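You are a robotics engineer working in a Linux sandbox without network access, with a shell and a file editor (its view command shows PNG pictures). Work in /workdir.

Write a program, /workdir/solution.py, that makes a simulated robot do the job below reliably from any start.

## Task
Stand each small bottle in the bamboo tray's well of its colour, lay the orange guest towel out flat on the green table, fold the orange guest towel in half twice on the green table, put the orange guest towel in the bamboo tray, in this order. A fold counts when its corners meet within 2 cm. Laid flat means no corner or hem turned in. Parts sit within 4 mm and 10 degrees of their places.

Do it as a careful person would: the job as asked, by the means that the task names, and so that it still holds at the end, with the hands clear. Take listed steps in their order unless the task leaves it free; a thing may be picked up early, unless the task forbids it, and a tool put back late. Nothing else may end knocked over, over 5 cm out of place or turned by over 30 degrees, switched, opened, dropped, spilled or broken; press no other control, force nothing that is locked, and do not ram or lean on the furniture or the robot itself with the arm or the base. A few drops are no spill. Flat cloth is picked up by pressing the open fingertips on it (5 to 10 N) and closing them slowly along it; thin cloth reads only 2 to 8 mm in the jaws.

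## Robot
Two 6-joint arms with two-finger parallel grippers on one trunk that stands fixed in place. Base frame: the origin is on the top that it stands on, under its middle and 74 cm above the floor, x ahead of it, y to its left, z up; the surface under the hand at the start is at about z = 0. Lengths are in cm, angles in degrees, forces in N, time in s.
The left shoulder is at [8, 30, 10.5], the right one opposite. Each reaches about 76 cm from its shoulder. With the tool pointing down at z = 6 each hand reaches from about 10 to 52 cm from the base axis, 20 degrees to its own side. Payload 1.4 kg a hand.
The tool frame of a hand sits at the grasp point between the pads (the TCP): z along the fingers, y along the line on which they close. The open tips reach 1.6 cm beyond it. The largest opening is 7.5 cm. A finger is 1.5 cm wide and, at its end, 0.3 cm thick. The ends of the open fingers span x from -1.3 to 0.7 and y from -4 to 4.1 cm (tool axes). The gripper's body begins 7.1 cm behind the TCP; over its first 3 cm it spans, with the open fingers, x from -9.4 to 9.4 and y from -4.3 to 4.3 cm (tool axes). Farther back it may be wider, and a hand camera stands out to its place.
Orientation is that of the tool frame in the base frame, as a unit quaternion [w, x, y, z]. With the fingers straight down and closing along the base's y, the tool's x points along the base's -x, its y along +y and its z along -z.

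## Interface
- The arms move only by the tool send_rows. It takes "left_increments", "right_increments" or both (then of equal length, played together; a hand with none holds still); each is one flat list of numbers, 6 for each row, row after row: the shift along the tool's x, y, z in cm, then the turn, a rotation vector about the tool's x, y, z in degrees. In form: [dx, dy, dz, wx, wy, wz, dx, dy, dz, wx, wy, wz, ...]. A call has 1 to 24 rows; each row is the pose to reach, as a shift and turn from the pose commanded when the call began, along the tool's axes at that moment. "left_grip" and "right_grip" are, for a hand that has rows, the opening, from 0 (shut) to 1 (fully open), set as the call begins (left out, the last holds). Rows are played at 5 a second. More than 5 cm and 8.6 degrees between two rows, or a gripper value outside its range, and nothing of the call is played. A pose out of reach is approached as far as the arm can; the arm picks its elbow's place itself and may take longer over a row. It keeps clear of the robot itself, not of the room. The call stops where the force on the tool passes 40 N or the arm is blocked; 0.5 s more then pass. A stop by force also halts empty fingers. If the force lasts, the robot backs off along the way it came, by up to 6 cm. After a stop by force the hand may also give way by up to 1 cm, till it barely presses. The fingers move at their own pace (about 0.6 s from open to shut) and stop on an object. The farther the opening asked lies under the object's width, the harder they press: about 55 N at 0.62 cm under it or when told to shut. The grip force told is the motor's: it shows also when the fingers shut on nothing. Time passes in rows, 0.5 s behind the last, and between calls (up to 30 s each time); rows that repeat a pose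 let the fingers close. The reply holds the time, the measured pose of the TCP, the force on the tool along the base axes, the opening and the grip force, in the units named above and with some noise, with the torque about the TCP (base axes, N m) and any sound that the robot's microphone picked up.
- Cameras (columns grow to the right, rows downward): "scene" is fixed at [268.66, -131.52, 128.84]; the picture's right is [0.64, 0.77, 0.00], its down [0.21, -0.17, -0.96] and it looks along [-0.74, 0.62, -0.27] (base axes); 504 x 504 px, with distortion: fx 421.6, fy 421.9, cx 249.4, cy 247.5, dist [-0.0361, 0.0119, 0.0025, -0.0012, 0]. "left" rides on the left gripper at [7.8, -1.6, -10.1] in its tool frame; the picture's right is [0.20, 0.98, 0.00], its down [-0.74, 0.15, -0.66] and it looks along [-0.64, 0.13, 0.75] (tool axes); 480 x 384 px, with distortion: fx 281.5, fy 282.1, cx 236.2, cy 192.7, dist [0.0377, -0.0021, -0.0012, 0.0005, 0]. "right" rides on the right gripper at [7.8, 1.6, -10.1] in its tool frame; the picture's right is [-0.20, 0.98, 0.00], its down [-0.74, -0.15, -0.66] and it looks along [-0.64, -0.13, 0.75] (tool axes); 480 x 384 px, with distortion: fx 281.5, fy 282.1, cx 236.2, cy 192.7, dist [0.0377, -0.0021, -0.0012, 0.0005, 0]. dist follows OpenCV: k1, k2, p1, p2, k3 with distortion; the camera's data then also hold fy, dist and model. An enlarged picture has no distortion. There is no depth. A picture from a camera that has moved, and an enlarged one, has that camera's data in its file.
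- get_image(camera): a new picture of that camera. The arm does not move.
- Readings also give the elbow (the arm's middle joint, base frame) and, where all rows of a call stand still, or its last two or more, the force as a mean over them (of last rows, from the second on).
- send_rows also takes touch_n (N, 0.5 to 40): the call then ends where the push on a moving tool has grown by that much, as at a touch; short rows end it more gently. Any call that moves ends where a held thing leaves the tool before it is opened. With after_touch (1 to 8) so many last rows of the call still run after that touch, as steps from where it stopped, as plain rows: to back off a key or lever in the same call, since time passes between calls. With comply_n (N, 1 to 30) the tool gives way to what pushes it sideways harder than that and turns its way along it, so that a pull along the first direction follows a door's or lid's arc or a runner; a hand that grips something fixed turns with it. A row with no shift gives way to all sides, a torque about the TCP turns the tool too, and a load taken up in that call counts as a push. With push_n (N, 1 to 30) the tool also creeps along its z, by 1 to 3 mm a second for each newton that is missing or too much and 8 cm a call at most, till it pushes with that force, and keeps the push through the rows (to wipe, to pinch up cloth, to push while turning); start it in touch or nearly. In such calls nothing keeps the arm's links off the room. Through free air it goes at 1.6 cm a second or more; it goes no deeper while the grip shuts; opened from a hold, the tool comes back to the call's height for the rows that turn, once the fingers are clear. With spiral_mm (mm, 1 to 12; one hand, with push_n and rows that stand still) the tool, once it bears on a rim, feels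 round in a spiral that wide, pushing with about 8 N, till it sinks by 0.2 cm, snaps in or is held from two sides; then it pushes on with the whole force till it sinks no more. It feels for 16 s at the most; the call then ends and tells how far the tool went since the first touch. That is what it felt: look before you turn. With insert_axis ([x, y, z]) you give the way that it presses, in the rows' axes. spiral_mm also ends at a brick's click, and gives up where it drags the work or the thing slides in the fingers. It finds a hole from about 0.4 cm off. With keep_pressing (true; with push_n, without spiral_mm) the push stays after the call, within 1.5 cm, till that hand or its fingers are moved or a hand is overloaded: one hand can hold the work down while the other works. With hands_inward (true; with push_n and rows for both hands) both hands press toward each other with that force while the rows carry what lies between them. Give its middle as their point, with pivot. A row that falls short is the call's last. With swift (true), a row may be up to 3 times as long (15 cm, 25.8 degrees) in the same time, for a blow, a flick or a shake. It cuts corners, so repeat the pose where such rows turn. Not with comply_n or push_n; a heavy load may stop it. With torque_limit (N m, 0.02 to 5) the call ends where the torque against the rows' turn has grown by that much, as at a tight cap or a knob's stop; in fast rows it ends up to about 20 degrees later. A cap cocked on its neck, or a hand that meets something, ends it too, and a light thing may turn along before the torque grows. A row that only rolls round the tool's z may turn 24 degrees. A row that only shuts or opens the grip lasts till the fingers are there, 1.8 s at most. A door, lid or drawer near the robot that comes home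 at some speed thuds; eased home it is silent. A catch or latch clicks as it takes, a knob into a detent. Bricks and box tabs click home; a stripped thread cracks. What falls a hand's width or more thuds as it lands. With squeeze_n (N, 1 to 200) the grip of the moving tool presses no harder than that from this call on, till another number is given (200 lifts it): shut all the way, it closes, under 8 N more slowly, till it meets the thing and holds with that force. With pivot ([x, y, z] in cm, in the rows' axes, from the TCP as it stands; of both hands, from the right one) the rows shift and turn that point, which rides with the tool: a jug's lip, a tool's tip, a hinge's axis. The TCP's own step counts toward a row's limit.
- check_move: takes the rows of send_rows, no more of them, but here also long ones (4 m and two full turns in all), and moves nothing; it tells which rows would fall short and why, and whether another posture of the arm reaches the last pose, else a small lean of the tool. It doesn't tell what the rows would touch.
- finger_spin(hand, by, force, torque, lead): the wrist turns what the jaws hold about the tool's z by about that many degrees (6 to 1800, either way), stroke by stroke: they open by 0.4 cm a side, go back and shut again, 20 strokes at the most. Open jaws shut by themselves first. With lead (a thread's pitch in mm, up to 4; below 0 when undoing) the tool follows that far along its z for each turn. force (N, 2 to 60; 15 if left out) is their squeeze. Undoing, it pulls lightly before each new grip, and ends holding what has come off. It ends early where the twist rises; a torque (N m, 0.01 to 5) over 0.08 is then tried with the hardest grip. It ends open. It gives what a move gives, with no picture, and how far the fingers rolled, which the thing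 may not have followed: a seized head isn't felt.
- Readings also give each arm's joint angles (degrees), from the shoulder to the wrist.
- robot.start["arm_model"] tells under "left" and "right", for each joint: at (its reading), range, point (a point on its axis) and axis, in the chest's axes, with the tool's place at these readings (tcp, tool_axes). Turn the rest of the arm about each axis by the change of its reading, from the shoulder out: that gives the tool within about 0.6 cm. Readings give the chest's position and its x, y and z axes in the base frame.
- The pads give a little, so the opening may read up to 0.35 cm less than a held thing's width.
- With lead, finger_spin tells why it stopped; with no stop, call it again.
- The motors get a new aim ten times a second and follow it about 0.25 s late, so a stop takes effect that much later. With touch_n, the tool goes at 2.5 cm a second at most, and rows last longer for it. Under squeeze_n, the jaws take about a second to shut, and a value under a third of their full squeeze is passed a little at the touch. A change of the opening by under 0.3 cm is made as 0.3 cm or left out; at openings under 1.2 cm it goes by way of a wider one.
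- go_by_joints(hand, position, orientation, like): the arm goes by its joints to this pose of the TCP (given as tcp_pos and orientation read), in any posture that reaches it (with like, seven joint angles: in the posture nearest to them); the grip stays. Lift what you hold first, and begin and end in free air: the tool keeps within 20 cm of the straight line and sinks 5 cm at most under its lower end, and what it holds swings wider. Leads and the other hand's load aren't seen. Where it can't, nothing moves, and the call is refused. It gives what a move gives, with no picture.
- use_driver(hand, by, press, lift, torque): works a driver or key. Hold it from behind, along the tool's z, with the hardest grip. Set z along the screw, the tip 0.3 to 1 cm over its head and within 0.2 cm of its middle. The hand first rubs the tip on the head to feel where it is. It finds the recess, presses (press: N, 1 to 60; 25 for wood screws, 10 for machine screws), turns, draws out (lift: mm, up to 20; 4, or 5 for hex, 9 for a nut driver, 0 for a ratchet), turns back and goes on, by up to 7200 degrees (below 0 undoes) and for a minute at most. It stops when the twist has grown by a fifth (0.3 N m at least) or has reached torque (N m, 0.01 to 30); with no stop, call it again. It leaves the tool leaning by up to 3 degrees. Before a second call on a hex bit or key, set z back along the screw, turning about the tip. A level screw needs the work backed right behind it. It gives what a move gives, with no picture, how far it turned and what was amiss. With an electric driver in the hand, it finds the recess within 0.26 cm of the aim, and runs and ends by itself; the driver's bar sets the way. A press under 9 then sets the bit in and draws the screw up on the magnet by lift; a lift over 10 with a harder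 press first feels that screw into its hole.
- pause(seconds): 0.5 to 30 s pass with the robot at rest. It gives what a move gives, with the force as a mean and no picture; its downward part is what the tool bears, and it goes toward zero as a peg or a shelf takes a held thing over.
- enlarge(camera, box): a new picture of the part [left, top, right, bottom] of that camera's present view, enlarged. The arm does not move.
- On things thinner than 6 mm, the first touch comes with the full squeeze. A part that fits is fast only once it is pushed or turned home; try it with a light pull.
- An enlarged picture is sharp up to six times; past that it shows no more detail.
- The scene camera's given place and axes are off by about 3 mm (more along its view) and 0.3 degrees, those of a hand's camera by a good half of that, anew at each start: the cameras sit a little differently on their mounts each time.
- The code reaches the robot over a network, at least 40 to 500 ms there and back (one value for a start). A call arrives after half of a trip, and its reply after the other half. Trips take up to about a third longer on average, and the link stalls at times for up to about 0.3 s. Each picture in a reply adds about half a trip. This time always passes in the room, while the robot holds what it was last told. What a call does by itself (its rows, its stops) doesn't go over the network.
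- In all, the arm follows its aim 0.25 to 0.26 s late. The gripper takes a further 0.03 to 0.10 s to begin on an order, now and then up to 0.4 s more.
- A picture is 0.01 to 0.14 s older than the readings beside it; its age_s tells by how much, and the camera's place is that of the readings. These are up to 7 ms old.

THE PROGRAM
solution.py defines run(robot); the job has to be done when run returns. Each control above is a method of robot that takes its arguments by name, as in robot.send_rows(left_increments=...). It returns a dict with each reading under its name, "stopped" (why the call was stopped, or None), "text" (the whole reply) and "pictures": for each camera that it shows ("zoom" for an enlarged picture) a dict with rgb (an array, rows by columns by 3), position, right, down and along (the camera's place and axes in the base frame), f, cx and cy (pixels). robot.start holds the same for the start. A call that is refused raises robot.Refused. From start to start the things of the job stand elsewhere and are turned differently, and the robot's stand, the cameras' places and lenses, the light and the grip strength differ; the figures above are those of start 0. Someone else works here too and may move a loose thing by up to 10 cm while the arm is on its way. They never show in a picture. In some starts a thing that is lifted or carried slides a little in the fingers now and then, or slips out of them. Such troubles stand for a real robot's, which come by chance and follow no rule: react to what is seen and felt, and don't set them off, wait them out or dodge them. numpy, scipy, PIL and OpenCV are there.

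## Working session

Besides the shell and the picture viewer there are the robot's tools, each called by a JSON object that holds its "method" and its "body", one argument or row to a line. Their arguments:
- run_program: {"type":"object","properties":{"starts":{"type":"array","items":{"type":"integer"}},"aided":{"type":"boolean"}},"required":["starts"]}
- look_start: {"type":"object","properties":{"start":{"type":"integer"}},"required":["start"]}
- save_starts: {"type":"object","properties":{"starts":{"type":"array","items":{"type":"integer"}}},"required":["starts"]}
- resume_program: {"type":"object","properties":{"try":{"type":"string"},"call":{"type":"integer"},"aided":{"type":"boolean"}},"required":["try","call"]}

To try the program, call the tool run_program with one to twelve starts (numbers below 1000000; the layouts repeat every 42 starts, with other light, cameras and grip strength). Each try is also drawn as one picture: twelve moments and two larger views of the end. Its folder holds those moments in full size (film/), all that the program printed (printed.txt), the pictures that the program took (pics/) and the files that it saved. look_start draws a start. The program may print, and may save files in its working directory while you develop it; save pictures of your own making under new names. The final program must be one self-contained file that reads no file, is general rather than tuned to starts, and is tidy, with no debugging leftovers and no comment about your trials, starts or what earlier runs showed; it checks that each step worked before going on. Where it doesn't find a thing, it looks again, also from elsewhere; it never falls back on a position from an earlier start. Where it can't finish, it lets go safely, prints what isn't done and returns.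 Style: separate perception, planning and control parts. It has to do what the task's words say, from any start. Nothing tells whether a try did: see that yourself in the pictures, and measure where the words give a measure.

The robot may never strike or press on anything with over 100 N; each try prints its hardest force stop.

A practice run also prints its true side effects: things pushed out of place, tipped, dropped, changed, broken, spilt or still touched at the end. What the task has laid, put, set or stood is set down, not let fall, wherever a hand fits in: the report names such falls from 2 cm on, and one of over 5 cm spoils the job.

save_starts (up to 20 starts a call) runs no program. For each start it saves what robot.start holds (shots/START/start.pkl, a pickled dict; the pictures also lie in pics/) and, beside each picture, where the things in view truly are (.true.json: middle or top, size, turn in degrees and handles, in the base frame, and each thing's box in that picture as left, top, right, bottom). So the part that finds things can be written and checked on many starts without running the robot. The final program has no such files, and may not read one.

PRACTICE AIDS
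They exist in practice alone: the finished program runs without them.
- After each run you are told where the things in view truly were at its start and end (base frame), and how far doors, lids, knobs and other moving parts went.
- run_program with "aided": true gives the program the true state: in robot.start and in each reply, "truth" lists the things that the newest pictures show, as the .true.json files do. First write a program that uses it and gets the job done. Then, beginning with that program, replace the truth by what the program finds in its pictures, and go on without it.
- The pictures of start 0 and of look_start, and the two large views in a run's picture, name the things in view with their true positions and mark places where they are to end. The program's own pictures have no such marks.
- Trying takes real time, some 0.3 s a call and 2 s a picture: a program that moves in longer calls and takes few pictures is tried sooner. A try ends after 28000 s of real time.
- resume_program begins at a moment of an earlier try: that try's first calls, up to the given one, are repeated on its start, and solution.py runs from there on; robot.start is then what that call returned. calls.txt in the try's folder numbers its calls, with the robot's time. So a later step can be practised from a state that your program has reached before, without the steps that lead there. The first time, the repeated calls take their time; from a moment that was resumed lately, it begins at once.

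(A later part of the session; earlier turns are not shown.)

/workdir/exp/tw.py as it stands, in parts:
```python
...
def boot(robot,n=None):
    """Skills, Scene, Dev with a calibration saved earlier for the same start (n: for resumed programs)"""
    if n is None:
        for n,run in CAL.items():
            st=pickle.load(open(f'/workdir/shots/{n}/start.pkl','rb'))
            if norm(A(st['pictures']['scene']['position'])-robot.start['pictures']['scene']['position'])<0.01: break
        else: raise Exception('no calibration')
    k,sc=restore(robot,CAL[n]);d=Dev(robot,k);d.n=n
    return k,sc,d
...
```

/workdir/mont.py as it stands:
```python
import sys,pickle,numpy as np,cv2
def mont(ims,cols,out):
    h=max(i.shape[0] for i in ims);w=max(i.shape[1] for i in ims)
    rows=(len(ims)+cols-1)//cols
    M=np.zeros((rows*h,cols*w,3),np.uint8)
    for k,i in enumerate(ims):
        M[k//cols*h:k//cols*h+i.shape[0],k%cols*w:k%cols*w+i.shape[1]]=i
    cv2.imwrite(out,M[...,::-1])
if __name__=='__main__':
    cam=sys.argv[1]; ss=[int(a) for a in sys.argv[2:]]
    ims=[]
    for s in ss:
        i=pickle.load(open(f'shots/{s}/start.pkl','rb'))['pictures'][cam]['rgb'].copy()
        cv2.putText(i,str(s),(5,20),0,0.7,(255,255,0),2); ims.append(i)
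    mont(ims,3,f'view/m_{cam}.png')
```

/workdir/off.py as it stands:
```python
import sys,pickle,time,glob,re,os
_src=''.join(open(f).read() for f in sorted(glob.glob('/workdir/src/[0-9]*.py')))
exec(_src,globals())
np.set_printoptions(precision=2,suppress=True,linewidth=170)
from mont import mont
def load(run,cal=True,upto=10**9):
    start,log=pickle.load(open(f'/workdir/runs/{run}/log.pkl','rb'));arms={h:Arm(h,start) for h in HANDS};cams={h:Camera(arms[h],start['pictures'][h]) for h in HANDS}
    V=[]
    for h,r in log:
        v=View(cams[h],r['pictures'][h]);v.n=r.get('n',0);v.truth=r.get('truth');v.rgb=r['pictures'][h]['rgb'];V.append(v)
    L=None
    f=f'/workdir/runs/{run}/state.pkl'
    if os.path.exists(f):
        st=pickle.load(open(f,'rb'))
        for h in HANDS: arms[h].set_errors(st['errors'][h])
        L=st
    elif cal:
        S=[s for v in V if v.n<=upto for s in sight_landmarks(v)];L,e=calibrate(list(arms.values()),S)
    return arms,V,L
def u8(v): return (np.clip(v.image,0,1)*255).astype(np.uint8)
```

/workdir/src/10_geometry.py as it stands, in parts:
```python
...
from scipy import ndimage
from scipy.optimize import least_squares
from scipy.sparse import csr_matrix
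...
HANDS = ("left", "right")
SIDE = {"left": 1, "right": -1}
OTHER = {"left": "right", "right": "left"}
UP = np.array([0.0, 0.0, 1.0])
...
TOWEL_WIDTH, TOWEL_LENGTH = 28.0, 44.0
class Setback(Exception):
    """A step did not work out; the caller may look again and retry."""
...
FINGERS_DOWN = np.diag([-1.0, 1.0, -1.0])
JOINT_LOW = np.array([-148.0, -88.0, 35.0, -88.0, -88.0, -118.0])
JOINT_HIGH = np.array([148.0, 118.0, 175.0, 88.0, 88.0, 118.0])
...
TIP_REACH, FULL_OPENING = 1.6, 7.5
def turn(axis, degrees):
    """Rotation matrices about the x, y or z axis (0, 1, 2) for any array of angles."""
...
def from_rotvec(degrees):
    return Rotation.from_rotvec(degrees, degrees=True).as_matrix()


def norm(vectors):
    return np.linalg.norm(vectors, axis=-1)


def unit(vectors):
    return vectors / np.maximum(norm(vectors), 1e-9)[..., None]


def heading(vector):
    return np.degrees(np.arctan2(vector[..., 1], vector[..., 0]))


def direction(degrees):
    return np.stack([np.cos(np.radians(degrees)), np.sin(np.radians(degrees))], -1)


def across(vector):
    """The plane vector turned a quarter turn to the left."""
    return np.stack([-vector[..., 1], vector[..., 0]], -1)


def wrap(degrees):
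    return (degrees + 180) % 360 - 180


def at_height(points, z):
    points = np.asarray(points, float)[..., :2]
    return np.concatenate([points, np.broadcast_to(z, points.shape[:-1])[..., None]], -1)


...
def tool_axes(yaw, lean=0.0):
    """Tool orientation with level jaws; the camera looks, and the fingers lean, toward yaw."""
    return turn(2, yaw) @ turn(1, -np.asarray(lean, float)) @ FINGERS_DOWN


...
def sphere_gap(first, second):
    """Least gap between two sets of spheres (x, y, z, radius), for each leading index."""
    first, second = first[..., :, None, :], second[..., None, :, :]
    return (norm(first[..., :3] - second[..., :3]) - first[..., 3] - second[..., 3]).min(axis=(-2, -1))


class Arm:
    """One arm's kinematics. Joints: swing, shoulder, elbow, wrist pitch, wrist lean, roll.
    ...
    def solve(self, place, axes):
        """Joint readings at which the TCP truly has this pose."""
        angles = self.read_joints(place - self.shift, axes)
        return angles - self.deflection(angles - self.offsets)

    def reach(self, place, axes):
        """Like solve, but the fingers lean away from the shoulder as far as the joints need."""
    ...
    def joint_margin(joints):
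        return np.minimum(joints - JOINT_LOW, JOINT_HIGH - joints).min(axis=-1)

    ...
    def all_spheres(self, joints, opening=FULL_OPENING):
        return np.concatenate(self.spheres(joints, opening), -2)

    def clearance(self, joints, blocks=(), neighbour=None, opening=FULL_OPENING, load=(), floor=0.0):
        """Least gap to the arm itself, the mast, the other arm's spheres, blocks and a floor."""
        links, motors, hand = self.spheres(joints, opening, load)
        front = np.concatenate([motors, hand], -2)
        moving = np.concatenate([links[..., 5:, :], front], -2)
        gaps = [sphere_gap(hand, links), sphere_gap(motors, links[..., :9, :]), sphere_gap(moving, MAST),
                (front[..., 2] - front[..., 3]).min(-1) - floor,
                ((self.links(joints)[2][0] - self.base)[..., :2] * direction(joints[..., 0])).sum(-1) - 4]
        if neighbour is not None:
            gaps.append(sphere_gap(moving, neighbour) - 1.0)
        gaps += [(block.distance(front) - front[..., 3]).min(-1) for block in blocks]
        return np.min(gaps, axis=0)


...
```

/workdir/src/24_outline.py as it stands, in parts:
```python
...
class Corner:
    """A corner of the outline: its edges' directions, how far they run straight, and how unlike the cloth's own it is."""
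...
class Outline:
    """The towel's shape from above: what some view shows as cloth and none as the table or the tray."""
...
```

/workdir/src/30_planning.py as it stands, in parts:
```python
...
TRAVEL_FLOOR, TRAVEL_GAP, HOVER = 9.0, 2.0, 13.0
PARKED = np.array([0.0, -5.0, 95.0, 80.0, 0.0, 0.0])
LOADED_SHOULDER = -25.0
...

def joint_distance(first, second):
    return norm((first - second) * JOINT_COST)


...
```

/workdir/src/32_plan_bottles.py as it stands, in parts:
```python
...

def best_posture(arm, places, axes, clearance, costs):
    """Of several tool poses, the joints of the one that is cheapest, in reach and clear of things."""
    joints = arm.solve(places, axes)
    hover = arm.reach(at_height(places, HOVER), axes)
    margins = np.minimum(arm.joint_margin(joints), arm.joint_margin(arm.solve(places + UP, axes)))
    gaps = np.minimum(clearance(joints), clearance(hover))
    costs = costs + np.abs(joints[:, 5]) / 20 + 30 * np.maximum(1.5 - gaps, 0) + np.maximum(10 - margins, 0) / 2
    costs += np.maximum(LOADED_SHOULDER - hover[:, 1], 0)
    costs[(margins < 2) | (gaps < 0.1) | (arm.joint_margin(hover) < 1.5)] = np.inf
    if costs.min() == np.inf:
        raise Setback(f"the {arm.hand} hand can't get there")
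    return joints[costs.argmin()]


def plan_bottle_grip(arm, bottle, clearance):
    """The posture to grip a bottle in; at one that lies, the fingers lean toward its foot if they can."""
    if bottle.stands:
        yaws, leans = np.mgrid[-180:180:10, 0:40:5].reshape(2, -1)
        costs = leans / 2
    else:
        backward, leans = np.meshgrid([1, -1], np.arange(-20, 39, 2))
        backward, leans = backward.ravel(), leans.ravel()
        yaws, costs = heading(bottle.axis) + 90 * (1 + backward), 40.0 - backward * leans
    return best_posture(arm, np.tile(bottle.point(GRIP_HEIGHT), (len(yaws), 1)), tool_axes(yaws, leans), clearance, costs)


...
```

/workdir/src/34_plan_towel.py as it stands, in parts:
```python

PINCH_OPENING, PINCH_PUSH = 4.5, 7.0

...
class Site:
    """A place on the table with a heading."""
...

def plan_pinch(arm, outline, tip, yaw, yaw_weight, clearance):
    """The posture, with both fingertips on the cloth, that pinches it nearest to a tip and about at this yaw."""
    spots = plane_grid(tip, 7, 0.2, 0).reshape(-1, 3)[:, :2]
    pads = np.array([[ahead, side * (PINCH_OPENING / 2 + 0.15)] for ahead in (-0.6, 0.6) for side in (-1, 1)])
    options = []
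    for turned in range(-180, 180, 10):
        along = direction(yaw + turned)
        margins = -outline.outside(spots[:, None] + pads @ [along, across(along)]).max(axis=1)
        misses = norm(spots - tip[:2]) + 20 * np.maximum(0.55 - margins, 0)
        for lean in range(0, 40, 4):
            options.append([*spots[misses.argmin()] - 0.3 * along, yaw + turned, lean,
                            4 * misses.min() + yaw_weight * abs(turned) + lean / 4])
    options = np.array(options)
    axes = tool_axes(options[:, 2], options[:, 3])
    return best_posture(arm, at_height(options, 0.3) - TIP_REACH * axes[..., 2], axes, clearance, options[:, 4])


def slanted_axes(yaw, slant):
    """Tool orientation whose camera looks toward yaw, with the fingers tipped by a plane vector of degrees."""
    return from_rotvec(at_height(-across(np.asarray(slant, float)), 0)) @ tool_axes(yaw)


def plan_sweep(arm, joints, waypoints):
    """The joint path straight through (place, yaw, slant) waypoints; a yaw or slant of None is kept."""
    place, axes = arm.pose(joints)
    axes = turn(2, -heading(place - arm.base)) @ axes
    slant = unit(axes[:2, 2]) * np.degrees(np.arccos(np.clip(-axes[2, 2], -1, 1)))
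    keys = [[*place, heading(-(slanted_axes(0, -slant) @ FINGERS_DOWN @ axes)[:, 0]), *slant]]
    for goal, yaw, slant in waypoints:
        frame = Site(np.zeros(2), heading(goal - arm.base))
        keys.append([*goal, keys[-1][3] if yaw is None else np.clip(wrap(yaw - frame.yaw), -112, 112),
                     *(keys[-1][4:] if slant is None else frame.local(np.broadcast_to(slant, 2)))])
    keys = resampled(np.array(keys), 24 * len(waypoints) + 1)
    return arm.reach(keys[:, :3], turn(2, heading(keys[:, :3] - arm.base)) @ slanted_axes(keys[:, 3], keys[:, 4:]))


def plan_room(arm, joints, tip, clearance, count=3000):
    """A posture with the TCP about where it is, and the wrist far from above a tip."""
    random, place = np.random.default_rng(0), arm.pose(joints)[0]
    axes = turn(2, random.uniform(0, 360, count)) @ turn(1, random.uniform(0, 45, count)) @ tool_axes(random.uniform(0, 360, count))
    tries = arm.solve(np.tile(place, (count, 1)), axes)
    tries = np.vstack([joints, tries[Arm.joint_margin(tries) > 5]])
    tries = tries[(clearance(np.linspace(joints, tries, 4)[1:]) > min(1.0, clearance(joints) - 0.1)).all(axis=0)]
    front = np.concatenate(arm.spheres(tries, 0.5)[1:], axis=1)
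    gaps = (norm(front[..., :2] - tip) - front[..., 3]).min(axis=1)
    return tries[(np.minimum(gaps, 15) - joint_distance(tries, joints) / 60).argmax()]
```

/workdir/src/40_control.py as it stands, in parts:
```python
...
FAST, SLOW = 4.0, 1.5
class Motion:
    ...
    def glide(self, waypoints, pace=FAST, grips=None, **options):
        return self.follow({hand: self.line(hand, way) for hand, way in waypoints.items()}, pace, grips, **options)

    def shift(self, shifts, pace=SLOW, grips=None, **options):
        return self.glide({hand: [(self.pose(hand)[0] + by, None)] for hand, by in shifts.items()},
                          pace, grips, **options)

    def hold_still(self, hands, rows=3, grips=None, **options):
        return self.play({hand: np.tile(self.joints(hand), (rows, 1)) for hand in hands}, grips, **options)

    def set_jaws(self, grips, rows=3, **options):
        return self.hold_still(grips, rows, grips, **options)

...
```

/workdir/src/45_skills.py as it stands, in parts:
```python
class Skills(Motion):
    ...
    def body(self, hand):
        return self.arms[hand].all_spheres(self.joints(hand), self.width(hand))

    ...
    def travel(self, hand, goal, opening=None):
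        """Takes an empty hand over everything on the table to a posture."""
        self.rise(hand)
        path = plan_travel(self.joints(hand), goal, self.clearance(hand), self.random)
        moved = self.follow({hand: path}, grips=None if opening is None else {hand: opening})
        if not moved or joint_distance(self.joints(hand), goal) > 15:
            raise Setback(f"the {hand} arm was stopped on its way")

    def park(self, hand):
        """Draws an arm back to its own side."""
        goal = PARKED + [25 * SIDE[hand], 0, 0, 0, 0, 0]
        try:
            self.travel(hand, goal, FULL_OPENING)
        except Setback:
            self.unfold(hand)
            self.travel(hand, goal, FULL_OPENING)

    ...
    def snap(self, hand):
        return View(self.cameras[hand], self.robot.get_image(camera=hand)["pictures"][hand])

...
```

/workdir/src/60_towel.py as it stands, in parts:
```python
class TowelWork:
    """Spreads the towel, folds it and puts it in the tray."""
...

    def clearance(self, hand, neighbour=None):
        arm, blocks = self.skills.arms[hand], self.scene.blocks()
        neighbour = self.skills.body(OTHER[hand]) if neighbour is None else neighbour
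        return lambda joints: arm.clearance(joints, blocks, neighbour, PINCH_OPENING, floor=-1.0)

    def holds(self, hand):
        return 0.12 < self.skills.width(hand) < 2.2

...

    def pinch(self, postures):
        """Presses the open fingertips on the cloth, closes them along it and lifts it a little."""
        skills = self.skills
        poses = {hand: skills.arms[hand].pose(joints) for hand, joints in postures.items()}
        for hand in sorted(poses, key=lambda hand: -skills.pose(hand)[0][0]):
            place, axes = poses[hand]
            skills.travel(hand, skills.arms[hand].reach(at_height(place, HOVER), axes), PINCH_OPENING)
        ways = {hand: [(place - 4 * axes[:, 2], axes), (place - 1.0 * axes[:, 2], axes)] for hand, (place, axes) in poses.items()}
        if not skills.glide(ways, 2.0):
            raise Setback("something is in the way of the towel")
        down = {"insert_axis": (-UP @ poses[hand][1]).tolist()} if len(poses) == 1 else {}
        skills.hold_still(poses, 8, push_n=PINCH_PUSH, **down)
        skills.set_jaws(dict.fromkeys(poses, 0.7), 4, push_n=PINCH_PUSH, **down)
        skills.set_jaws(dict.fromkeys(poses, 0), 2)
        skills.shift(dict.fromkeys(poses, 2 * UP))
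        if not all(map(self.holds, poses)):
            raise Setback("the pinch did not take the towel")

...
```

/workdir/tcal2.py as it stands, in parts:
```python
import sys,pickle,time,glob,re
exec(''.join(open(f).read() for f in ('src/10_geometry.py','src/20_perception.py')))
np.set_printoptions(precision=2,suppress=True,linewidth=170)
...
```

```bash
cd /workdir; cp src/34_plan_towel.py exp/old34.txt; cp src/60_towel.py exp/old60.txt; python3 - <<'E'
p='src/10_geometry.py';s=open(p).read()
s=s.replace("""    return Rotation.from_rotvec(degrees, degrees=True).as_matrix()
""","""    return Rotation.from_rotvec(np.reshape(degrees, (-1, 3)), degrees=True).as_matrix().reshape(np.shape(degrees) + (3,))
""")
s=s.replace("from scipy.optimize import least_squares","from scipy.linalg import block_diag\nfrom scipy.optimize import least_squares")
open(p,'w').write(s)
p='src/32_plan_bottles.py';s=open(p).read()
a=s.index("def best_posture");b=s.index("def plan_bottle_grip")
s=s[:a]+'''def rated_postures(arm, places, axes, clearance):
    """The joints for several tool poses, and the cost of each: infinite if out of reach or not clear of things."""
    joints = arm.solve(places, axes)
    hover = arm.reach(at_height(places, HOVER), axes)
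    margins = np.minimum(arm.joint_margin(joints), arm.joint_margin(arm.solve(places + UP, axes)))
    gaps = np.minimum(clearance(joints), clearance(hover))
    costs = np.abs(joints[:, 5]) / 20 + 30 * np.maximum(1.5 - gaps, 0) + np.maximum(10 - margins, 0) / 2
    costs += np.maximum(LOADED_SHOULDER - hover[:, 1], 0)
    costs[(margins < 2) | (gaps < 0.1) | (arm.joint_margin(hover) < 1.5)] = np.inf
    return joints, costs


def best_posture(arm, places, axes, clearance, extra_costs):
    joints, costs = rated_postures(arm, places, axes, clearance)
    if costs.min() == np.inf:
        raise Setback(f"the {arm.hand} hand can't get there")
    return joints[(costs + extra_costs).argmin()]


'''+s[b:]
open(p,'w').write(s)
p='src/34_plan_towel.py';s=open(p).read()
a=s.index("def plan_pinch")
s=s[:a].replace("PINCH_OPENING, PINCH_PUSH = 4.5, 7.0","PINCH_OPENING, PINCH_PUSH, PINCH_OUTSIDE, PINCH_INSET = 3.6, 7.0, 0.7, 1.5")+'''def slanted_axes(yaw, slant):
    """Tool orientation whose camera looks toward yaw, with the fingers tipped by a plane vector of degrees."""
    return from_rotvec(at_height(-across(slant), 0)) @ tool_axes(yaw)


def yaw_and_slant(axes):
    slant = unit(axes[:2, 2]) * np.degrees(np.arccos(np.clip(-axes[2, 2], -1, 1)))
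    return np.array([heading(-(slanted_axes(0, -slant) @ FINGERS_DOWN @ axes)[:, 0]), *slant])


def fingertips(place, axes):
    return place + TIP_REACH * axes[..., 2]


@dataclass
class Pinch:
    """A pinch across an edge of the cloth: one fingertip on the table just outside `point`, the other on the cloth."""
    point: np.ndarray
    inward: np.ndarray
    layers: int = 1

    @property
    def opening(self):
        return PINCH_OPENING + 0.5 * (self.layers - 1)

    def pose(self, yaw, lean):
        """The tool's pose; it tips toward the cloth by as much as the cloth is thick."""
        rise = 0.2 * self.layers
        tipped = from_rotvec(at_height(-across(self.inward) * np.degrees(rise / self.opening), 0))
        axes = tipped @ tool_axes(yaw, lean)
        middle = self.point + self.inward * (self.opening / 2 - PINCH_OUTSIDE) - 0.3 * direction(yaw)
        return at_height(middle, rise / 2) - TIP_REACH * axes[..., 2], axes


def corner_pinches(corner, wanted):
    """The ways to pinch a corner, each with a cost for closing along another direction than the wanted one."""
    middle = unit(corner.edges.sum(axis=0))
    half = np.degrees(np.arccos(middle @ corner.edges[0]))
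    for turned in np.linspace(-1, 1, 5) * min(half, 90 - half):
        inward = direction(heading(middle) + turned)
        point = corner.tip + PINCH_INSET * np.sqrt(2) * (middle - inward * (middle @ inward))
        yield Pinch(point, inward), np.degrees(np.arccos(min(abs(inward @ wanted), 1))) / 4


def plan_pinches(arms, choices, clearances):
    """For each hand, one of its (pinch, cost) choices and a posture for it, clear of the other hand; and the cost."""
    yaws, leans = np.mgrid[-90:91:180, -12:37:4].reshape(2, -1)
    options = {}
    for hand, pinches in choices.items():
        rated = []
        for pinch, extra in pinches:
            joints, costs = rated_postures(arms[hand], *pinch.pose(heading(pinch.inward) + yaws, leans), clearances[hand])
            rated += zip(costs + extra + np.abs(leans) / 5, itertools.repeat(pinch), joints)
        options[hand] = sorted(rated, key=lambda option: option[0])[:60]
    costs = sum(np.ix_(*([option[0] for option in options[hand]] for hand in options)))
    if len(options) == 2:
        first, second = (arms[hand].all_spheres(np.array([option[2] for option in options[hand]]), PINCH_OPENING)[:, 7:] for hand in options)
        gaps = sphere_gap(first[:, None], second) - 1.0
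        costs = np.where(gaps < 0.1, np.inf, costs + 10 * np.maximum(2 - gaps, 0))
    best = np.unravel_index(costs.argmin(), costs.shape)
    return {hand: options[hand][index][1:] for hand, index in zip(options, best)}, costs.min()


def plan_carrying(arms, starts, tips, yaws, gaps):
    """Joint paths that take the fingertips of one or both hands through points (step, hand, xyz).

    The hands stay as upright, and as near their yaws (step, hand), as their joints and the gaps allow.
    Each hand's yaw and slant are sought as seen from its shoulder, where they change least.
    """
    bearings = heading(tips - [arm.base for arm in arms])
    first = np.array([yaw_and_slant(turn(2, -bearing) @ arm.pose(joints)[1]) for arm, joints, bearing in zip(arms, starts, bearings[0])])
    firmness = np.interp(tips[..., 2:], [4, 16], [1 / 8, 1 / 30])
    steps = norm(np.diff(tips, axis=0)).max(axis=1) + 0.3
    smoothing = np.kron(np.diff(np.eye(len(tips)), axis=0) / (3 * np.sqrt(steps))[:, None], np.eye(first.size))

    def postures(angles):
        axes = turn(2, bearings) @ slanted_axes(angles[..., 0], angles[..., 1:])
        places = tips - TIP_REACH * axes[..., 2]
        return np.stack([arm.solve(places[..., i, :], axes[..., i, :, :]) for i, arm in enumerate(arms)], -2)

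    def strains(angles):
        joints = postures(angles)
        awry = np.concatenate([wrap(angles[..., :1] + (bearings - yaws)[..., None]), angles[..., 1:]], -1) * firmness
        beyond = np.maximum(7 - np.minimum(joints - JOINT_LOW, JOINT_HIGH - joints), 0)
        close = 4 * np.maximum(1.5 - gaps(joints), 0)[..., None]
        return np.concatenate([awry, beyond, close], -1).reshape(angles.shape[:-2] + (-1,))

    def unpacked(values):
        return np.concatenate([first.ravel(), values]).reshape(tips.shape)

    def misfits(values):
        return np.concatenate([strains(unpacked(values)).ravel(), smoothing @ unpacked(values).ravel()])

    def slopes(values):
        nudges = 0.2 * np.eye(first.size).reshape(-1, 1, *first.shape)
        changes = (strains(unpacked(values) + nudges) - strains(unpacked(values) - nudges)) / 0.4
        return np.vstack([block_diag(*changes.transpose(1, 2, 0)), smoothing])[:, first.size:]

    best = least_squares(misfits, np.tile(first.ravel(), len(tips) - 1), slopes, ftol=1e-3, max_nfev=60)
    return postures(unpacked(best.x))
'''
open(p,'w').write(s)
p='src/60_towel.py';s=open(p).read()
a=s.index("    def clearance(self");b=s.index("    def holds");c=s.index("    def pinch(")
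s=s[:a]+'''    def clearance(self, hand, neighbour=None):
        arm, blocks = self.skills.arms[hand], self.scene.blocks()
        return lambda joints: arm.clearance(joints, blocks, neighbour, PINCH_OPENING, floor=-1.5)

'''+s[b:c]+'''    def tips(self, hand):
        return fingertips(*self.skills.pose(hand))

    def span(self):
        return norm(self.tips("left") - self.tips("right"))

    def plan(self, choices):
        """The best pinches and postures for some hands, while any other hand stays where it is."""
        bodies = {hand: None if OTHER[hand] in choices else self.skills.body(OTHER[hand]) for hand in choices}
        return plan_pinches(self.skills.arms, choices, {hand: self.clearance(hand, bodies[hand]) for hand in choices})

    def approach(self, grips):
        """Brings the open hands just above their (pinch, posture) grips."""
        skills = self.skills
        poses = {hand: skills.arms[hand].pose(joints) for hand, (_, joints) in grips.items()}
        for hand in sorted(poses, key=lambda hand: -norm(poses[hand][0] - skills.arms[hand].base)):
            place, axes = poses[hand]
            skills.travel(hand, skills.arms[hand].reach(at_height(place, HOVER), axes), grips[hand][0].opening)
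        return poses

    def pinch(self, grips, poses):
        """Presses the open fingertips down, closes them along the cloth and lifts it a little."""
        skills = self.skills
        if not skills.glide({hand: [(place + 4 * UP, axes), (place + 1.6 * UP, axes)] for hand, (place, axes) in poses.items()}, 2.0):
            raise Setback("something is in the way of the towel")
        skills.glide({hand: [(place + 1.0 * UP, axes)] for hand, (place, axes) in poses.items()}, SLOW)
        down = unit(np.sum([-UP @ axes for _, axes in poses.values()], axis=0))
        skills.hold_still(poses, 8, push_n=PINCH_PUSH, insert_axis=down.tolist())
        self.shut(grips)
        skills.shift(dict.fromkeys(poses, 2.5 * UP))
        if not all(map(self.holds, poses)):
            raise Setback("the pinch did not take the towel")

    def shut(self, grips):
        self.skills.set_jaws(dict.fromkeys(grips, 0), 4)

    def carry(self, ways, pace=3.0, yaws=None):
        """Takes the fingertips that hold the towel through waypoints; two hands turn with the line between them."""
        skills, hands = self.skills, list(ways)
        arms = [skills.arms[hand] for hand in hands]
        keys = np.stack([[self.tips(hand), *ways[hand]] for hand in hands], axis=1)
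        counts = 1 + (norm(np.diff(keys, axis=0)).max(axis=1) / 3).astype(int)
        tips = np.concatenate([keys[:1]] + [np.linspace(a, b, count + 1)[1:] for a, b, count in zip(keys, keys[1:], counts)])
        if yaws is None:
            yaws = heading(tips[:, 0] - tips[:, 1])[:, None] + [self.twists[hand] for hand in hands]

        def gaps(joints):
            bodies = {hand: arm.all_spheres(joints[..., i, :], PINCH_OPENING) for i, (hand, arm) in enumerate(zip(hands, arms))}
            return np.stack([self.clearance(hand, bodies.get(OTHER[hand], skills.body(OTHER[hand])))(joints[..., i, :])
                             for i, hand in enumerate(hands)], -1)

        paths = plan_carrying(arms, [skills.joints(hand) for hand in hands], tips, yaws, gaps)
        if Arm.joint_margin(paths[1:]).min() < -1 or np.abs(np.diff(paths, axis=0)).max() > 40 or gaps(paths).min() < min(gaps(paths[0]).min() - 0.3, 0):
            raise Setback("there is no clear way for the hands with the towel")
        arrived = skills.follow(dict(zip(hands, paths.swapaxes(0, 1))), pace)
        if not all(map(self.holds, hands)):
            raise Setback("the towel has slipped from the fingers")
        if not arrived:
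            raise Setback("a hand with the towel was stopped on its way")

    def note_twists(self):
        line = heading(self.tips("left") - self.tips("right"))
        self.twists = {hand: yaw_and_slant(self.skills.pose(hand)[1])[0] - line for hand in HANDS}

    def abreast(self, stages):
        """Waypoints for both hands side by side, from (ahead, span, height) on the site."""
        return {hand: [self.site.point(ahead, SIDE[hand] * span / 2, z) for ahead, span, z in stages] for hand in HANDS}

    def let_go(self, hands, away):
        """Opens the jaws and draws the fingers away from the edge that they held, so that it falls flat."""
        skills = self.skills
        skills.set_jaws(dict.fromkeys(hands, PINCH_OPENING), 3)
        step = at_height(1.5 * away, 1.0)
        skills.glide({hand: [(skills.pose(hand)[0] + step, None), (at_height(skills.pose(hand)[0] + step, HOVER), None)] for hand in hands}, 2.5)
'''
open(p,'w').write(s)
E
cat > fake.py <<'E'
"""kinematic stand-in for the robot, to test plans offline"""
from off import *
A=np.array
class Fake(Skills):
    def __init__(s,n=1):
        class R: pass
        r=R();r.start=pickle.load(open(f'/workdir/shots/{n}/start.pkl','rb'));super().__init__(r)
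        s.q={h:PARKED+[25*SIDE[h],0,0,0,0,0] for h in HANDS};s.w=dict.fromkeys(HANDS,.4);s.log=[]
    def joints(s,h): return s.q[h]
    def width(s,h): return s.w[h]
    def follow(s,paths,pace=0,grips=None,**o):
        for h,p in paths.items(): s.q[h]=p[-1]
        s.log.append(paths);return True
    def play(s,rows,grips=None,**o): return s.follow(rows)
class NoScene:
    def blocks(s): return []
def rect(S,a,l,sa,sl):
    return Corner(S.point(a,l)[:2],A([-sa*direction(S.yaw),-sl*across(direction(S.yaw))]),A([30,28.]),0)
def rep(k,W,tag):
    P=k.log[-1];g=min(k.arms[h].clearance(P[h],[],k.arms[OTHER[h]].all_spheres(P[OTHER[h]] if OTHER[h] in P else k.q[OTHER[h]],3.6),3.6,floor=-1.5).min() for h in P)
    print(tag,f'gap {g:.1f}',*(f'{h[0]} m {Arm.joint_margin(P[h]).min():.0f} dq {np.abs(np.diff(P[h],axis=0)).max():.0f} q {P[h][-1].round().astype(int)} ys {yaw_and_slant(k.pose(h)[1]).round().astype(int)}' for h in P))
E
cat > t16.py <<'E'
from fake import *
for c,yaw in [((33,-4.5),-3),((33,0),0),((33,-10),-12),((33,-16),-21),((31,12),15)]:
    k=Fake();W=TowelWork(k,NoScene());S=W.site=Site(A(c),yaw);t=time.time();print(c,yaw)
    try:
        G,cost=W.plan({h:list(corner_pinches(rect(S,-21.7,14*SIDE[h],-1,SIDE[h]),direction(yaw))) for h in HANDS});print('cost',cost,time.time()-t)
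        W.pinch(G,W.approach(G));rep(k,W,'pinch');W.note_twists();s=W.span()
        W.carry(W.abreast([(-20,s,44)]));rep(k,W,'hang')
        W.carry(W.abreast([(-10,s,37),(16,s,6),(21,s,1.2)]));rep(k,W,'lay');print(time.time()-t)
    except Setback as e: print(e)
E
python3 t16.py
```

```text
(33, -4.5) -3
cost 19.401652976204506 0.1938788890838623
pinch gap 1.5 l m 35 dq 0 q [-73 -17 136  44  -3 -20] ys [-93   2 -16] r m 24 dq 0 q [ 85  -7 132  64  -8  23] ys [109   7 -10]
there is no clear way for the hands with the towel
(33, 0) 0
cost 10.836628542261728 0.10668158531188965
pinch gap 1.9 l m 31 dq 0 q [-76  -9 130  57   3 -14] ys [-90   3   0] r m 31 dq 0 q [ 74 -23 140  52   5  38] ys [113  -2  12]
there is no clear way for the hands with the towel
(33, -10) -12
cost inf 0.10787463188171387
no clear way for the arm
(33, -16) -21
cost inf 0.18866634368896484
no clear way for the arm
(31, 12) 15
cost inf 0.11383485794067383
pinch gap -2.9 l m 21 dq 0 q [-116  -28  146   67   11  -48] ys [-165   12    0] r m 32 dq 0 q [ 78   6 116  56  -3  27] ys [105   3   1]
there is no clear way for the hands with the towel
```

```bash
cd /workdir; cat lay.py | head -40; cat >> fake.py <<'E'
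_pc=plan_carrying
import builtins
def plan_carrying_dbg(arms,starts,tips,yaws,gaps):
    P=_pc(arms,starts,tips,yaws,gaps);G=gaps(P)
    for i in range(0,len(P),2): print(tips[i,:,2].round(),P[i].round().astype(int).tolist(),G[i].round(1))
    return P
def dbg(): _pc.__globals__['plan_carrying']=plan_carrying_dbg
E
sed -i 's/^for c,yaw in \[/dbg()\nfor c,yaw in [((33,0),0)] or [/' t16.py; python3 t16.py
```

```text
import json,glob,numpy as np,cv2
def layout(s):
    T=[]
    for c in ('scene','left','right'): T+=json.load(open(f'/workdir/shots/{s}/pics/000_{c}.true.json'))['things']
    g=lambda n,k='centre':next((o for o in T if o['name']==n and k in o),None)
    tw=g('orange guest towel');
    return dict(table=np.array(tw['centre'][:2])-[12.5,-2.4],bam=g('bamboo tray'),grey=g('small grey tray'),towel=tw,bottles={o['name']:o for o in T if 'bottle' in o['name']})
def rect(c,w,l,yaw):
    a=np.radians(yaw);u=np.array([np.cos(a),np.sin(a)]);v=np.array([-u[1],u[0]]);c=np.array(c[:2])
    return np.array([c+u*w/2*i+v*l/2*j for i,j in((-1,-1),(1,-1),(1,1),(-1,1))])
if __name__=='__main__':
    from scipy import ndimage
    ims=[]
    for s in range(42):
        L=layout(s);k=2.5
        px=lambda P:np.round(np.c_[(85-np.array(P)[:,1])*k,(66-np.array(P)[:,0])*k]).astype(np.int32)
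        im=np.full((int(82*k),int(165*k),3),40,np.uint8)
        cv2.fillPoly(im,[px(rect(L['table'],69,119,0))],(139,174,150))
        for o,col in((L['bam'],(60,140,200)),(L['grey'],(90,90,90))):
            if o: cv2.fillPoly(im,[px(rect(o['centre'],*o['size'][:2],o['yaw']))],col)
        for y in(30,-30): cv2.fillPoly(im,[px(rect((6,y),7,20,0))],(0,0,0))
        cv2.circle(im,tuple(px([[0,0]])[0]),int(4.5*k),(0,0,0),-1)
        free=(im==(139,174,150)).all(2);D=ndimage.distance_transform_edt(free)/k
        best={}
        for yaw in range(-90,90,5):
            K=np.zeros((141,141),np.uint8);P=rect((0,0),44.4,30,yaw);cv2.fillPoly(K,[np.round(np.c_[70-P[:,1]*k,70-P[:,0]*k]).astype(np.int32)],1)
            E=cv2.erode(D.astype(np.float32),K,borderValue=0);
            yy=85-np.arange(E.shape[1])/k;E[:,np.abs(yy)>28]=0
            i=np.unravel_index(E.argmax(),E.shape);best[yaw]=(E[i],66-i[0]/k,85-i[1]/k)
        y=max(best,key=lambda y:best[y][0]);
        cv2.polylines(im,[px(rect(best[y][1:],44.4,30,y))],True,(0,60,255),1);cv2.putText(im,f'{s} c{best[y][0]:.1f} y{y} c0 {best[0][0]:.1f} c90 {best[-90][0]:.1f}',(2,12),0,.45,(255,255,255),1);ims.append(im[...,::-1])
    from mont import mont
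    mont([cv2.resize(i,None,fx=.8,fy=.8,interpolation=cv2.INTER_AREA) for i in ims],5,'view/m.png')
(33, 0) 0
cost 10.836628542261728 0.1873936653137207
pinch gap 1.9 l m 31 dq 0 q [-76  -9 130  57   3 -14] ys [-90   3   0] r m 31 dq 0 q [ 74 -23 140  52   5  38] ys [113  -2  12]
[4. 4.] [[-76, -9, 130, 57, 3, -14], [74, -23, 140, 52, 5, 38]] [2.4 2.4]
[9. 9.] [[-74, -15, 121, 68, 2, -13], [77, -22, 126, 67, 2, 35]] [2.9 2.9]
[15. 15.] [[-73, -22, 112, 76, 2, -9], [78, -27, 116, 75, 0, 33]] [3.7 3.7]
[21. 21.] [[-72, -28, 103, 80, 2, -6], [79, -31, 106, 80, -2, 31]] [3.7 3.7]
[27. 27.] [[-70, -33, 95, 81, 0, -3], [81, -35, 97, 81, -6, 27]] [3.7 3.7]
[32. 32.] [[-64, -34, 85, 81, -5, -1], [88, -36, 87, 81, -14, 22]] [3.7 3.3]
[38. 38.] [[-47, -34, 75, 81, -22, -1], [107, -35, 79, 82, -36, 12]] [1.4 1.3]
[44. 44.] [[-16, -31, 66, 84, -54, -4], [141, -36, 78, 84, -75, 1]] [-0.1  0. ]
there is no clear way for the hands with the towel
```

```bash
cd /workdir; python3 lay.py
```

```text
(no output)
```

View /workdir/view/m.png

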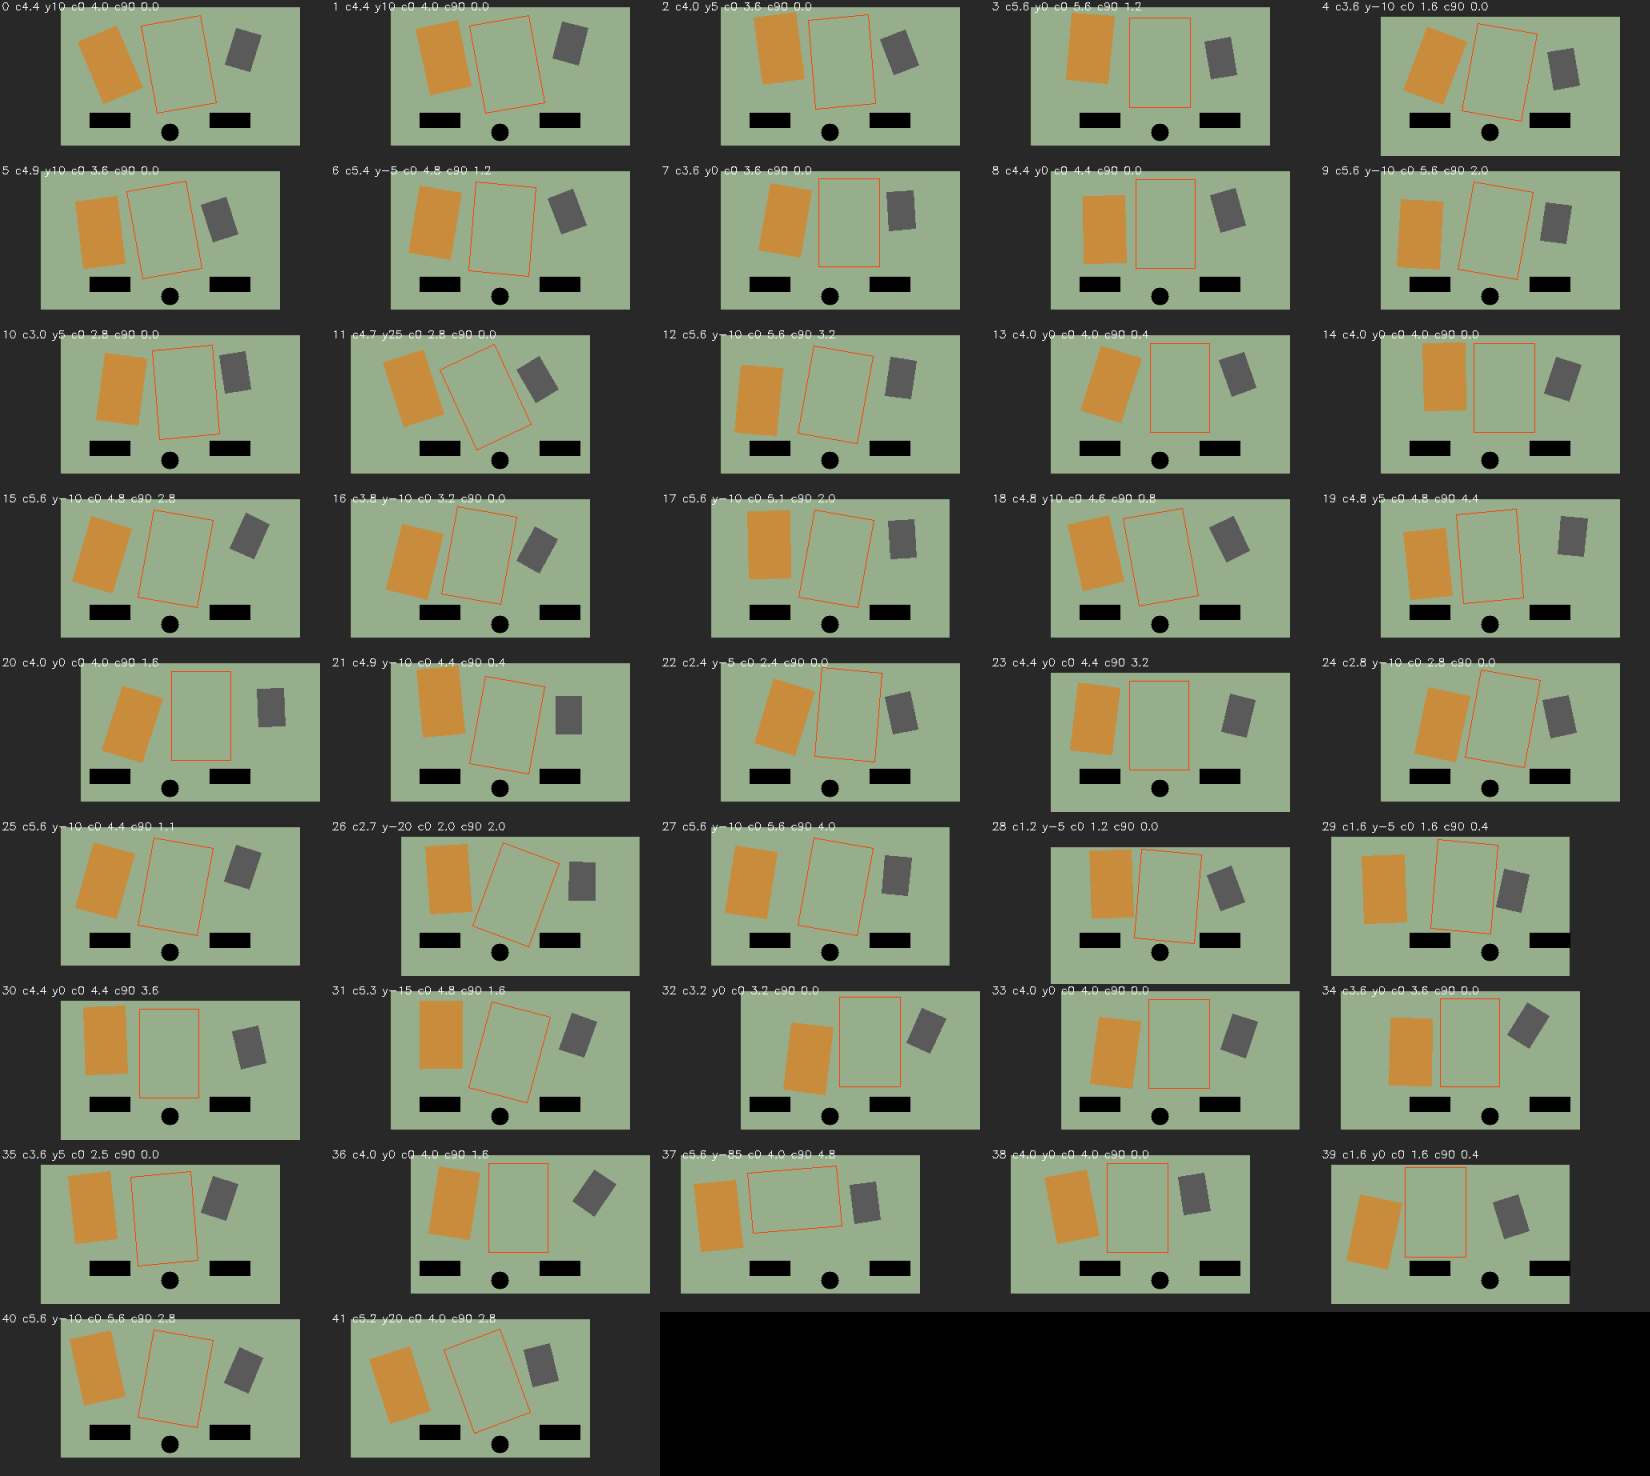

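```bash
cd /workdir; python3 - <<'E'
p='src/60_towel.py';s=open(p).read()
s=s.replace('''    def plan(self, choices):
        """The best pinches and postures for some hands, while any other hand stays where it is."""
        bodies = {hand: None if OTHER[hand] in choices else self.skills.body(OTHER[hand]) for hand in choices}
''','''    def plan(self, choices):
        """The best pinches and postures for some hands, while any other hand is parked."""
        bodies = {hand: None if OTHER[hand] in choices else self.skills.arms[OTHER[hand]].all_spheres(parked(OTHER[hand])) for hand in choices}
''')
s+='''
    def corner_seen(self, hand, near, reach):
        """The corner that a hand's camera shows near a point."""
        corners = Outline([self.skills.snap(hand)], self.scene.table).corners
        corners = [corner for corner in corners if norm(corner.tip - near[:2]) < reach]
        if not corners:
            raise Setback("the towel's corner is not where it was")
        return min(corners, key=lambda corner: corner.doubt + norm(corner.tip - near[:2]))

    def hang_place(self, span):
        """How near the robot, along the site, both hands can hold the towel at full height."""
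        aheads = np.arange(-TOWEL_LENGTH / 2 - 1, 0, 0.5)
        reaches = [norm((self.site.point(aheads, arm.side * span / 2) - arm.base)[:, :2]) for arm in self.skills.arms.values()]
        return aheads[(np.min(reaches, axis=0) > HANG_REACH).argmax()]

    def lay(self, span, length):
        """Lets the hanging towel down onto the table, away from the robot."""
        start = self.hang_place(span)
        self.carry(self.abreast([(start + 4, span, HANG_HEIGHT), (start, span, HANG_HEIGHT)]), 1.5)
        self.skills.hold_still(HANDS, 4)
        self.carry(self.abreast([(start + 9, span, HANG_HEIGHT - 7), (start + length - 5, span, 5), (start + length, span, 1.0)]), 2.5)
        self.let_go(HANDS, direction(self.site.yaw))
'''
open(p,'w').write(s)
p='src/34_plan_towel.py';s=open(p).read()
s=s.replace("= 3.6, 7.0, 0.7, 1.5\n","= 3.6, 7.0, 0.7, 1.5\nHANG_HEIGHT, HANG_REACH = 43.5, 21.0\n");open(p,'w').write(s)
p='src/30_planning.py';s=open(p).read()
s=s.replace('''def joint_distance''','''def parked(hand):
    return PARKED + [25 * SIDE[hand], 0, 0, 0, 0, 0]


def joint_distance''');open(p,'w').write(s)
p='src/45_skills.py';s=open(p).read()
s=s.replace("        goal = PARKED + [25 * SIDE[hand], 0, 0, 0, 0, 0]\n","").replace("self.travel(hand, goal, FULL_OPENING)","self.travel(hand, parked(hand), FULL_OPENING)");open(p,'w').write(s)
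E
cat > t16.py <<'E'
from fake import *
if len(sys.argv)>1: dbg()
for c,yaw in [((39,-2),3),((39,0),0),((39,-6),-6),((39,-10),-9),((40,-20),0),((36,14),0)]:
    k=Fake();W=TowelWork(k,NoScene());S=W.site=Site(A(c),yaw);t=time.time();print(c,yaw)
    try:
        a=W.hang_place(25)
        G,cost=W.plan({h:list(corner_pinches(rect(S,a,14*SIDE[h],-1,SIDE[h]),direction(yaw))) for h in HANDS});print('cost',cost,'hang',S.point(a,0))
        W.pinch(G,W.approach(G));rep(k,W,'pinch');W.note_twists();s=W.span()
        W.carry(W.abreast([(-8,s,20),(-8,s,43.5)]));rep(k,W,'hang')
        try: W.lay(s,42)
        finally:
            L=k.log[:]
            for i in (-5,-3): k.log=L[:i+1];rep(k,W,'lay')
    except Setback as e: print(e)
    print(time.time()-t)
E
python3 t16.py
```

```text
(39, -2) 3
cost 5.203682352461635 hang [20.53 -2.97  0.  ]
pinch gap 2.1 l m 35 dq 0 q [-59   1 121  53   1 -28] ys [-87   3  -4] r m 35 dq 0 q [ 49  -8 129  53   0  44] ys [93  3  4]
hang gap 1.7 l m 7 dq 7 q [-50  -5  46  81  10 -45] ys [-90  45 -36] r m 7 dq 7 q [ 42 -10  52  81  -8  61] ys [99 48 31]
lay gap 2.2 l m 7 dq 6 q [-71 -19  58  81  13 -40] ys [-91  33 -12] r m 7 dq 8 q [ 66 -28  65  81 -16  53] ys [98 34 12]
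lay gap 1.7 l m 7 dq 7 q [-22  59  42  54   0 -70] ys [-91  33 -12] r m 7 dq 10 q [20 59 42 54  0 78] ys [98 34 12]
2.8262243270874023
(39, 0) 0
cost 5.547211031029861 hang [18.  0.  0.]
pinch gap 2.5 l m 35 dq 0 q [-59  -7 128  53   1 -31] ys [-90   3  -4] r m 37 dq 0 q [ 58 -11 131  51   2  32] ys [90  3  8]
hang gap 1.8 l m 7 dq 7 q [-46  -8  49  81   9 -51] ys [-93  46 -34] r m 7 dq 8 q [46 -8 49 81 -9 52] ys [93 46 34]
lay gap 2.5 l m 7 dq 7 q [-75 -27  63  81  15 -42] ys [-94  29 -11] r m 7 dq 7 q [ 75 -27  63  81 -15  42] ys [94 29 11]
lay gap 1.9 l m 7 dq 10 q [-22  58  42  60   0 -72] ys [-94  29 -11] r m 7 dq 10 q [22 58 42 60  0 72] ys [94 29 11]
2.1584713459014893
(39, -6) -6
cost 5.8338886808454 hang [24.08 -4.43  0.  ]
pinch gap 2.5 l m 34 dq 0 q [-52   9 111  54   0 -44] ys [-96   3  -4] r m 35 dq 0 q [ 43  -8 129  53   0  41] ys [84  4  4]
there is no clear way for the hands with the towel
1.297785758972168
(39, -10) -9
cost 5.866102260975346 hang [26.65 -8.04  0.  ]
pinch gap 2.0 l m 28 dq 0 q [-54  22  95  60   2 -45] ys [-99   3   0] r m 34 dq 0 q [ 33  -9 130  54   1  48] ys [81  4  3]
hang gap 2.0 l m 7 dq 6 q [-50   3  42  79  -2 -78] ys [-129   34  -44] r m 7 dq 7 q [ 29 -21  60  81   1  61] ys [91 52 30]
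lay gap 1.8 l m 7 dq 3 q [-55  -2  46  81   0 -76] ys [-108   53  -37] r m 7 dq 6 q [ 39 -28  65  81  -4  58] ys [86 37  4]
lay gap 0.8 l m 7 dq 7 q [-28  68  42  15  -6 -76] ys [-108   53  -37] r m 7 dq 10 q [ 6 59 42 52  0 79] ys [86 37  4]
3.2942898273468018
(40, -20) 0
cost 5.317262050960538 hang [ 27. -20.   0.]
pinch gap 2.5 l m 13 dq 0 q [-63  46  57  75   3 -27] ys [-90   3   0] r m 33 dq 0 q [-17 -10 131  55   1 -73] ys [-90   3   0]
there is no clear way for the hands with the towel
1.4951286315917969
(36, 14) 0
cost 6.097471850042022 hang [27. 14.  0.]
pinch gap 2.5 l m 33 dq 0 q [-20  -9 130  55   1 -70] ys [-90   3   0] r m 27 dq 0 q [59 28 85 61 -1 32] ys [90  3  4]
hang gap 2.3 l m 7 dq 6 q [-25 -28  66  81   6 -73] ys [-94  57 -18] r m 7 dq 7 q [31 10 42 71 64 27] ys [ 95 -11  75]
lay gap 1.5 l m 7 dq 5 q [-27 -30  68  81   8 -72] ys [-97  40  -5] r m 7 dq 3 q [34  8 42 73 58 29] ys [97 51 34]
lay gap 1.1 l m 7 dq 6 q [ -7  61  42  47  -1 -90] ys [-97  40  -5] r m 7 dq 7 q [28 66 42 21  5 66] ys [97 51 34]
3.0301589965820312
```

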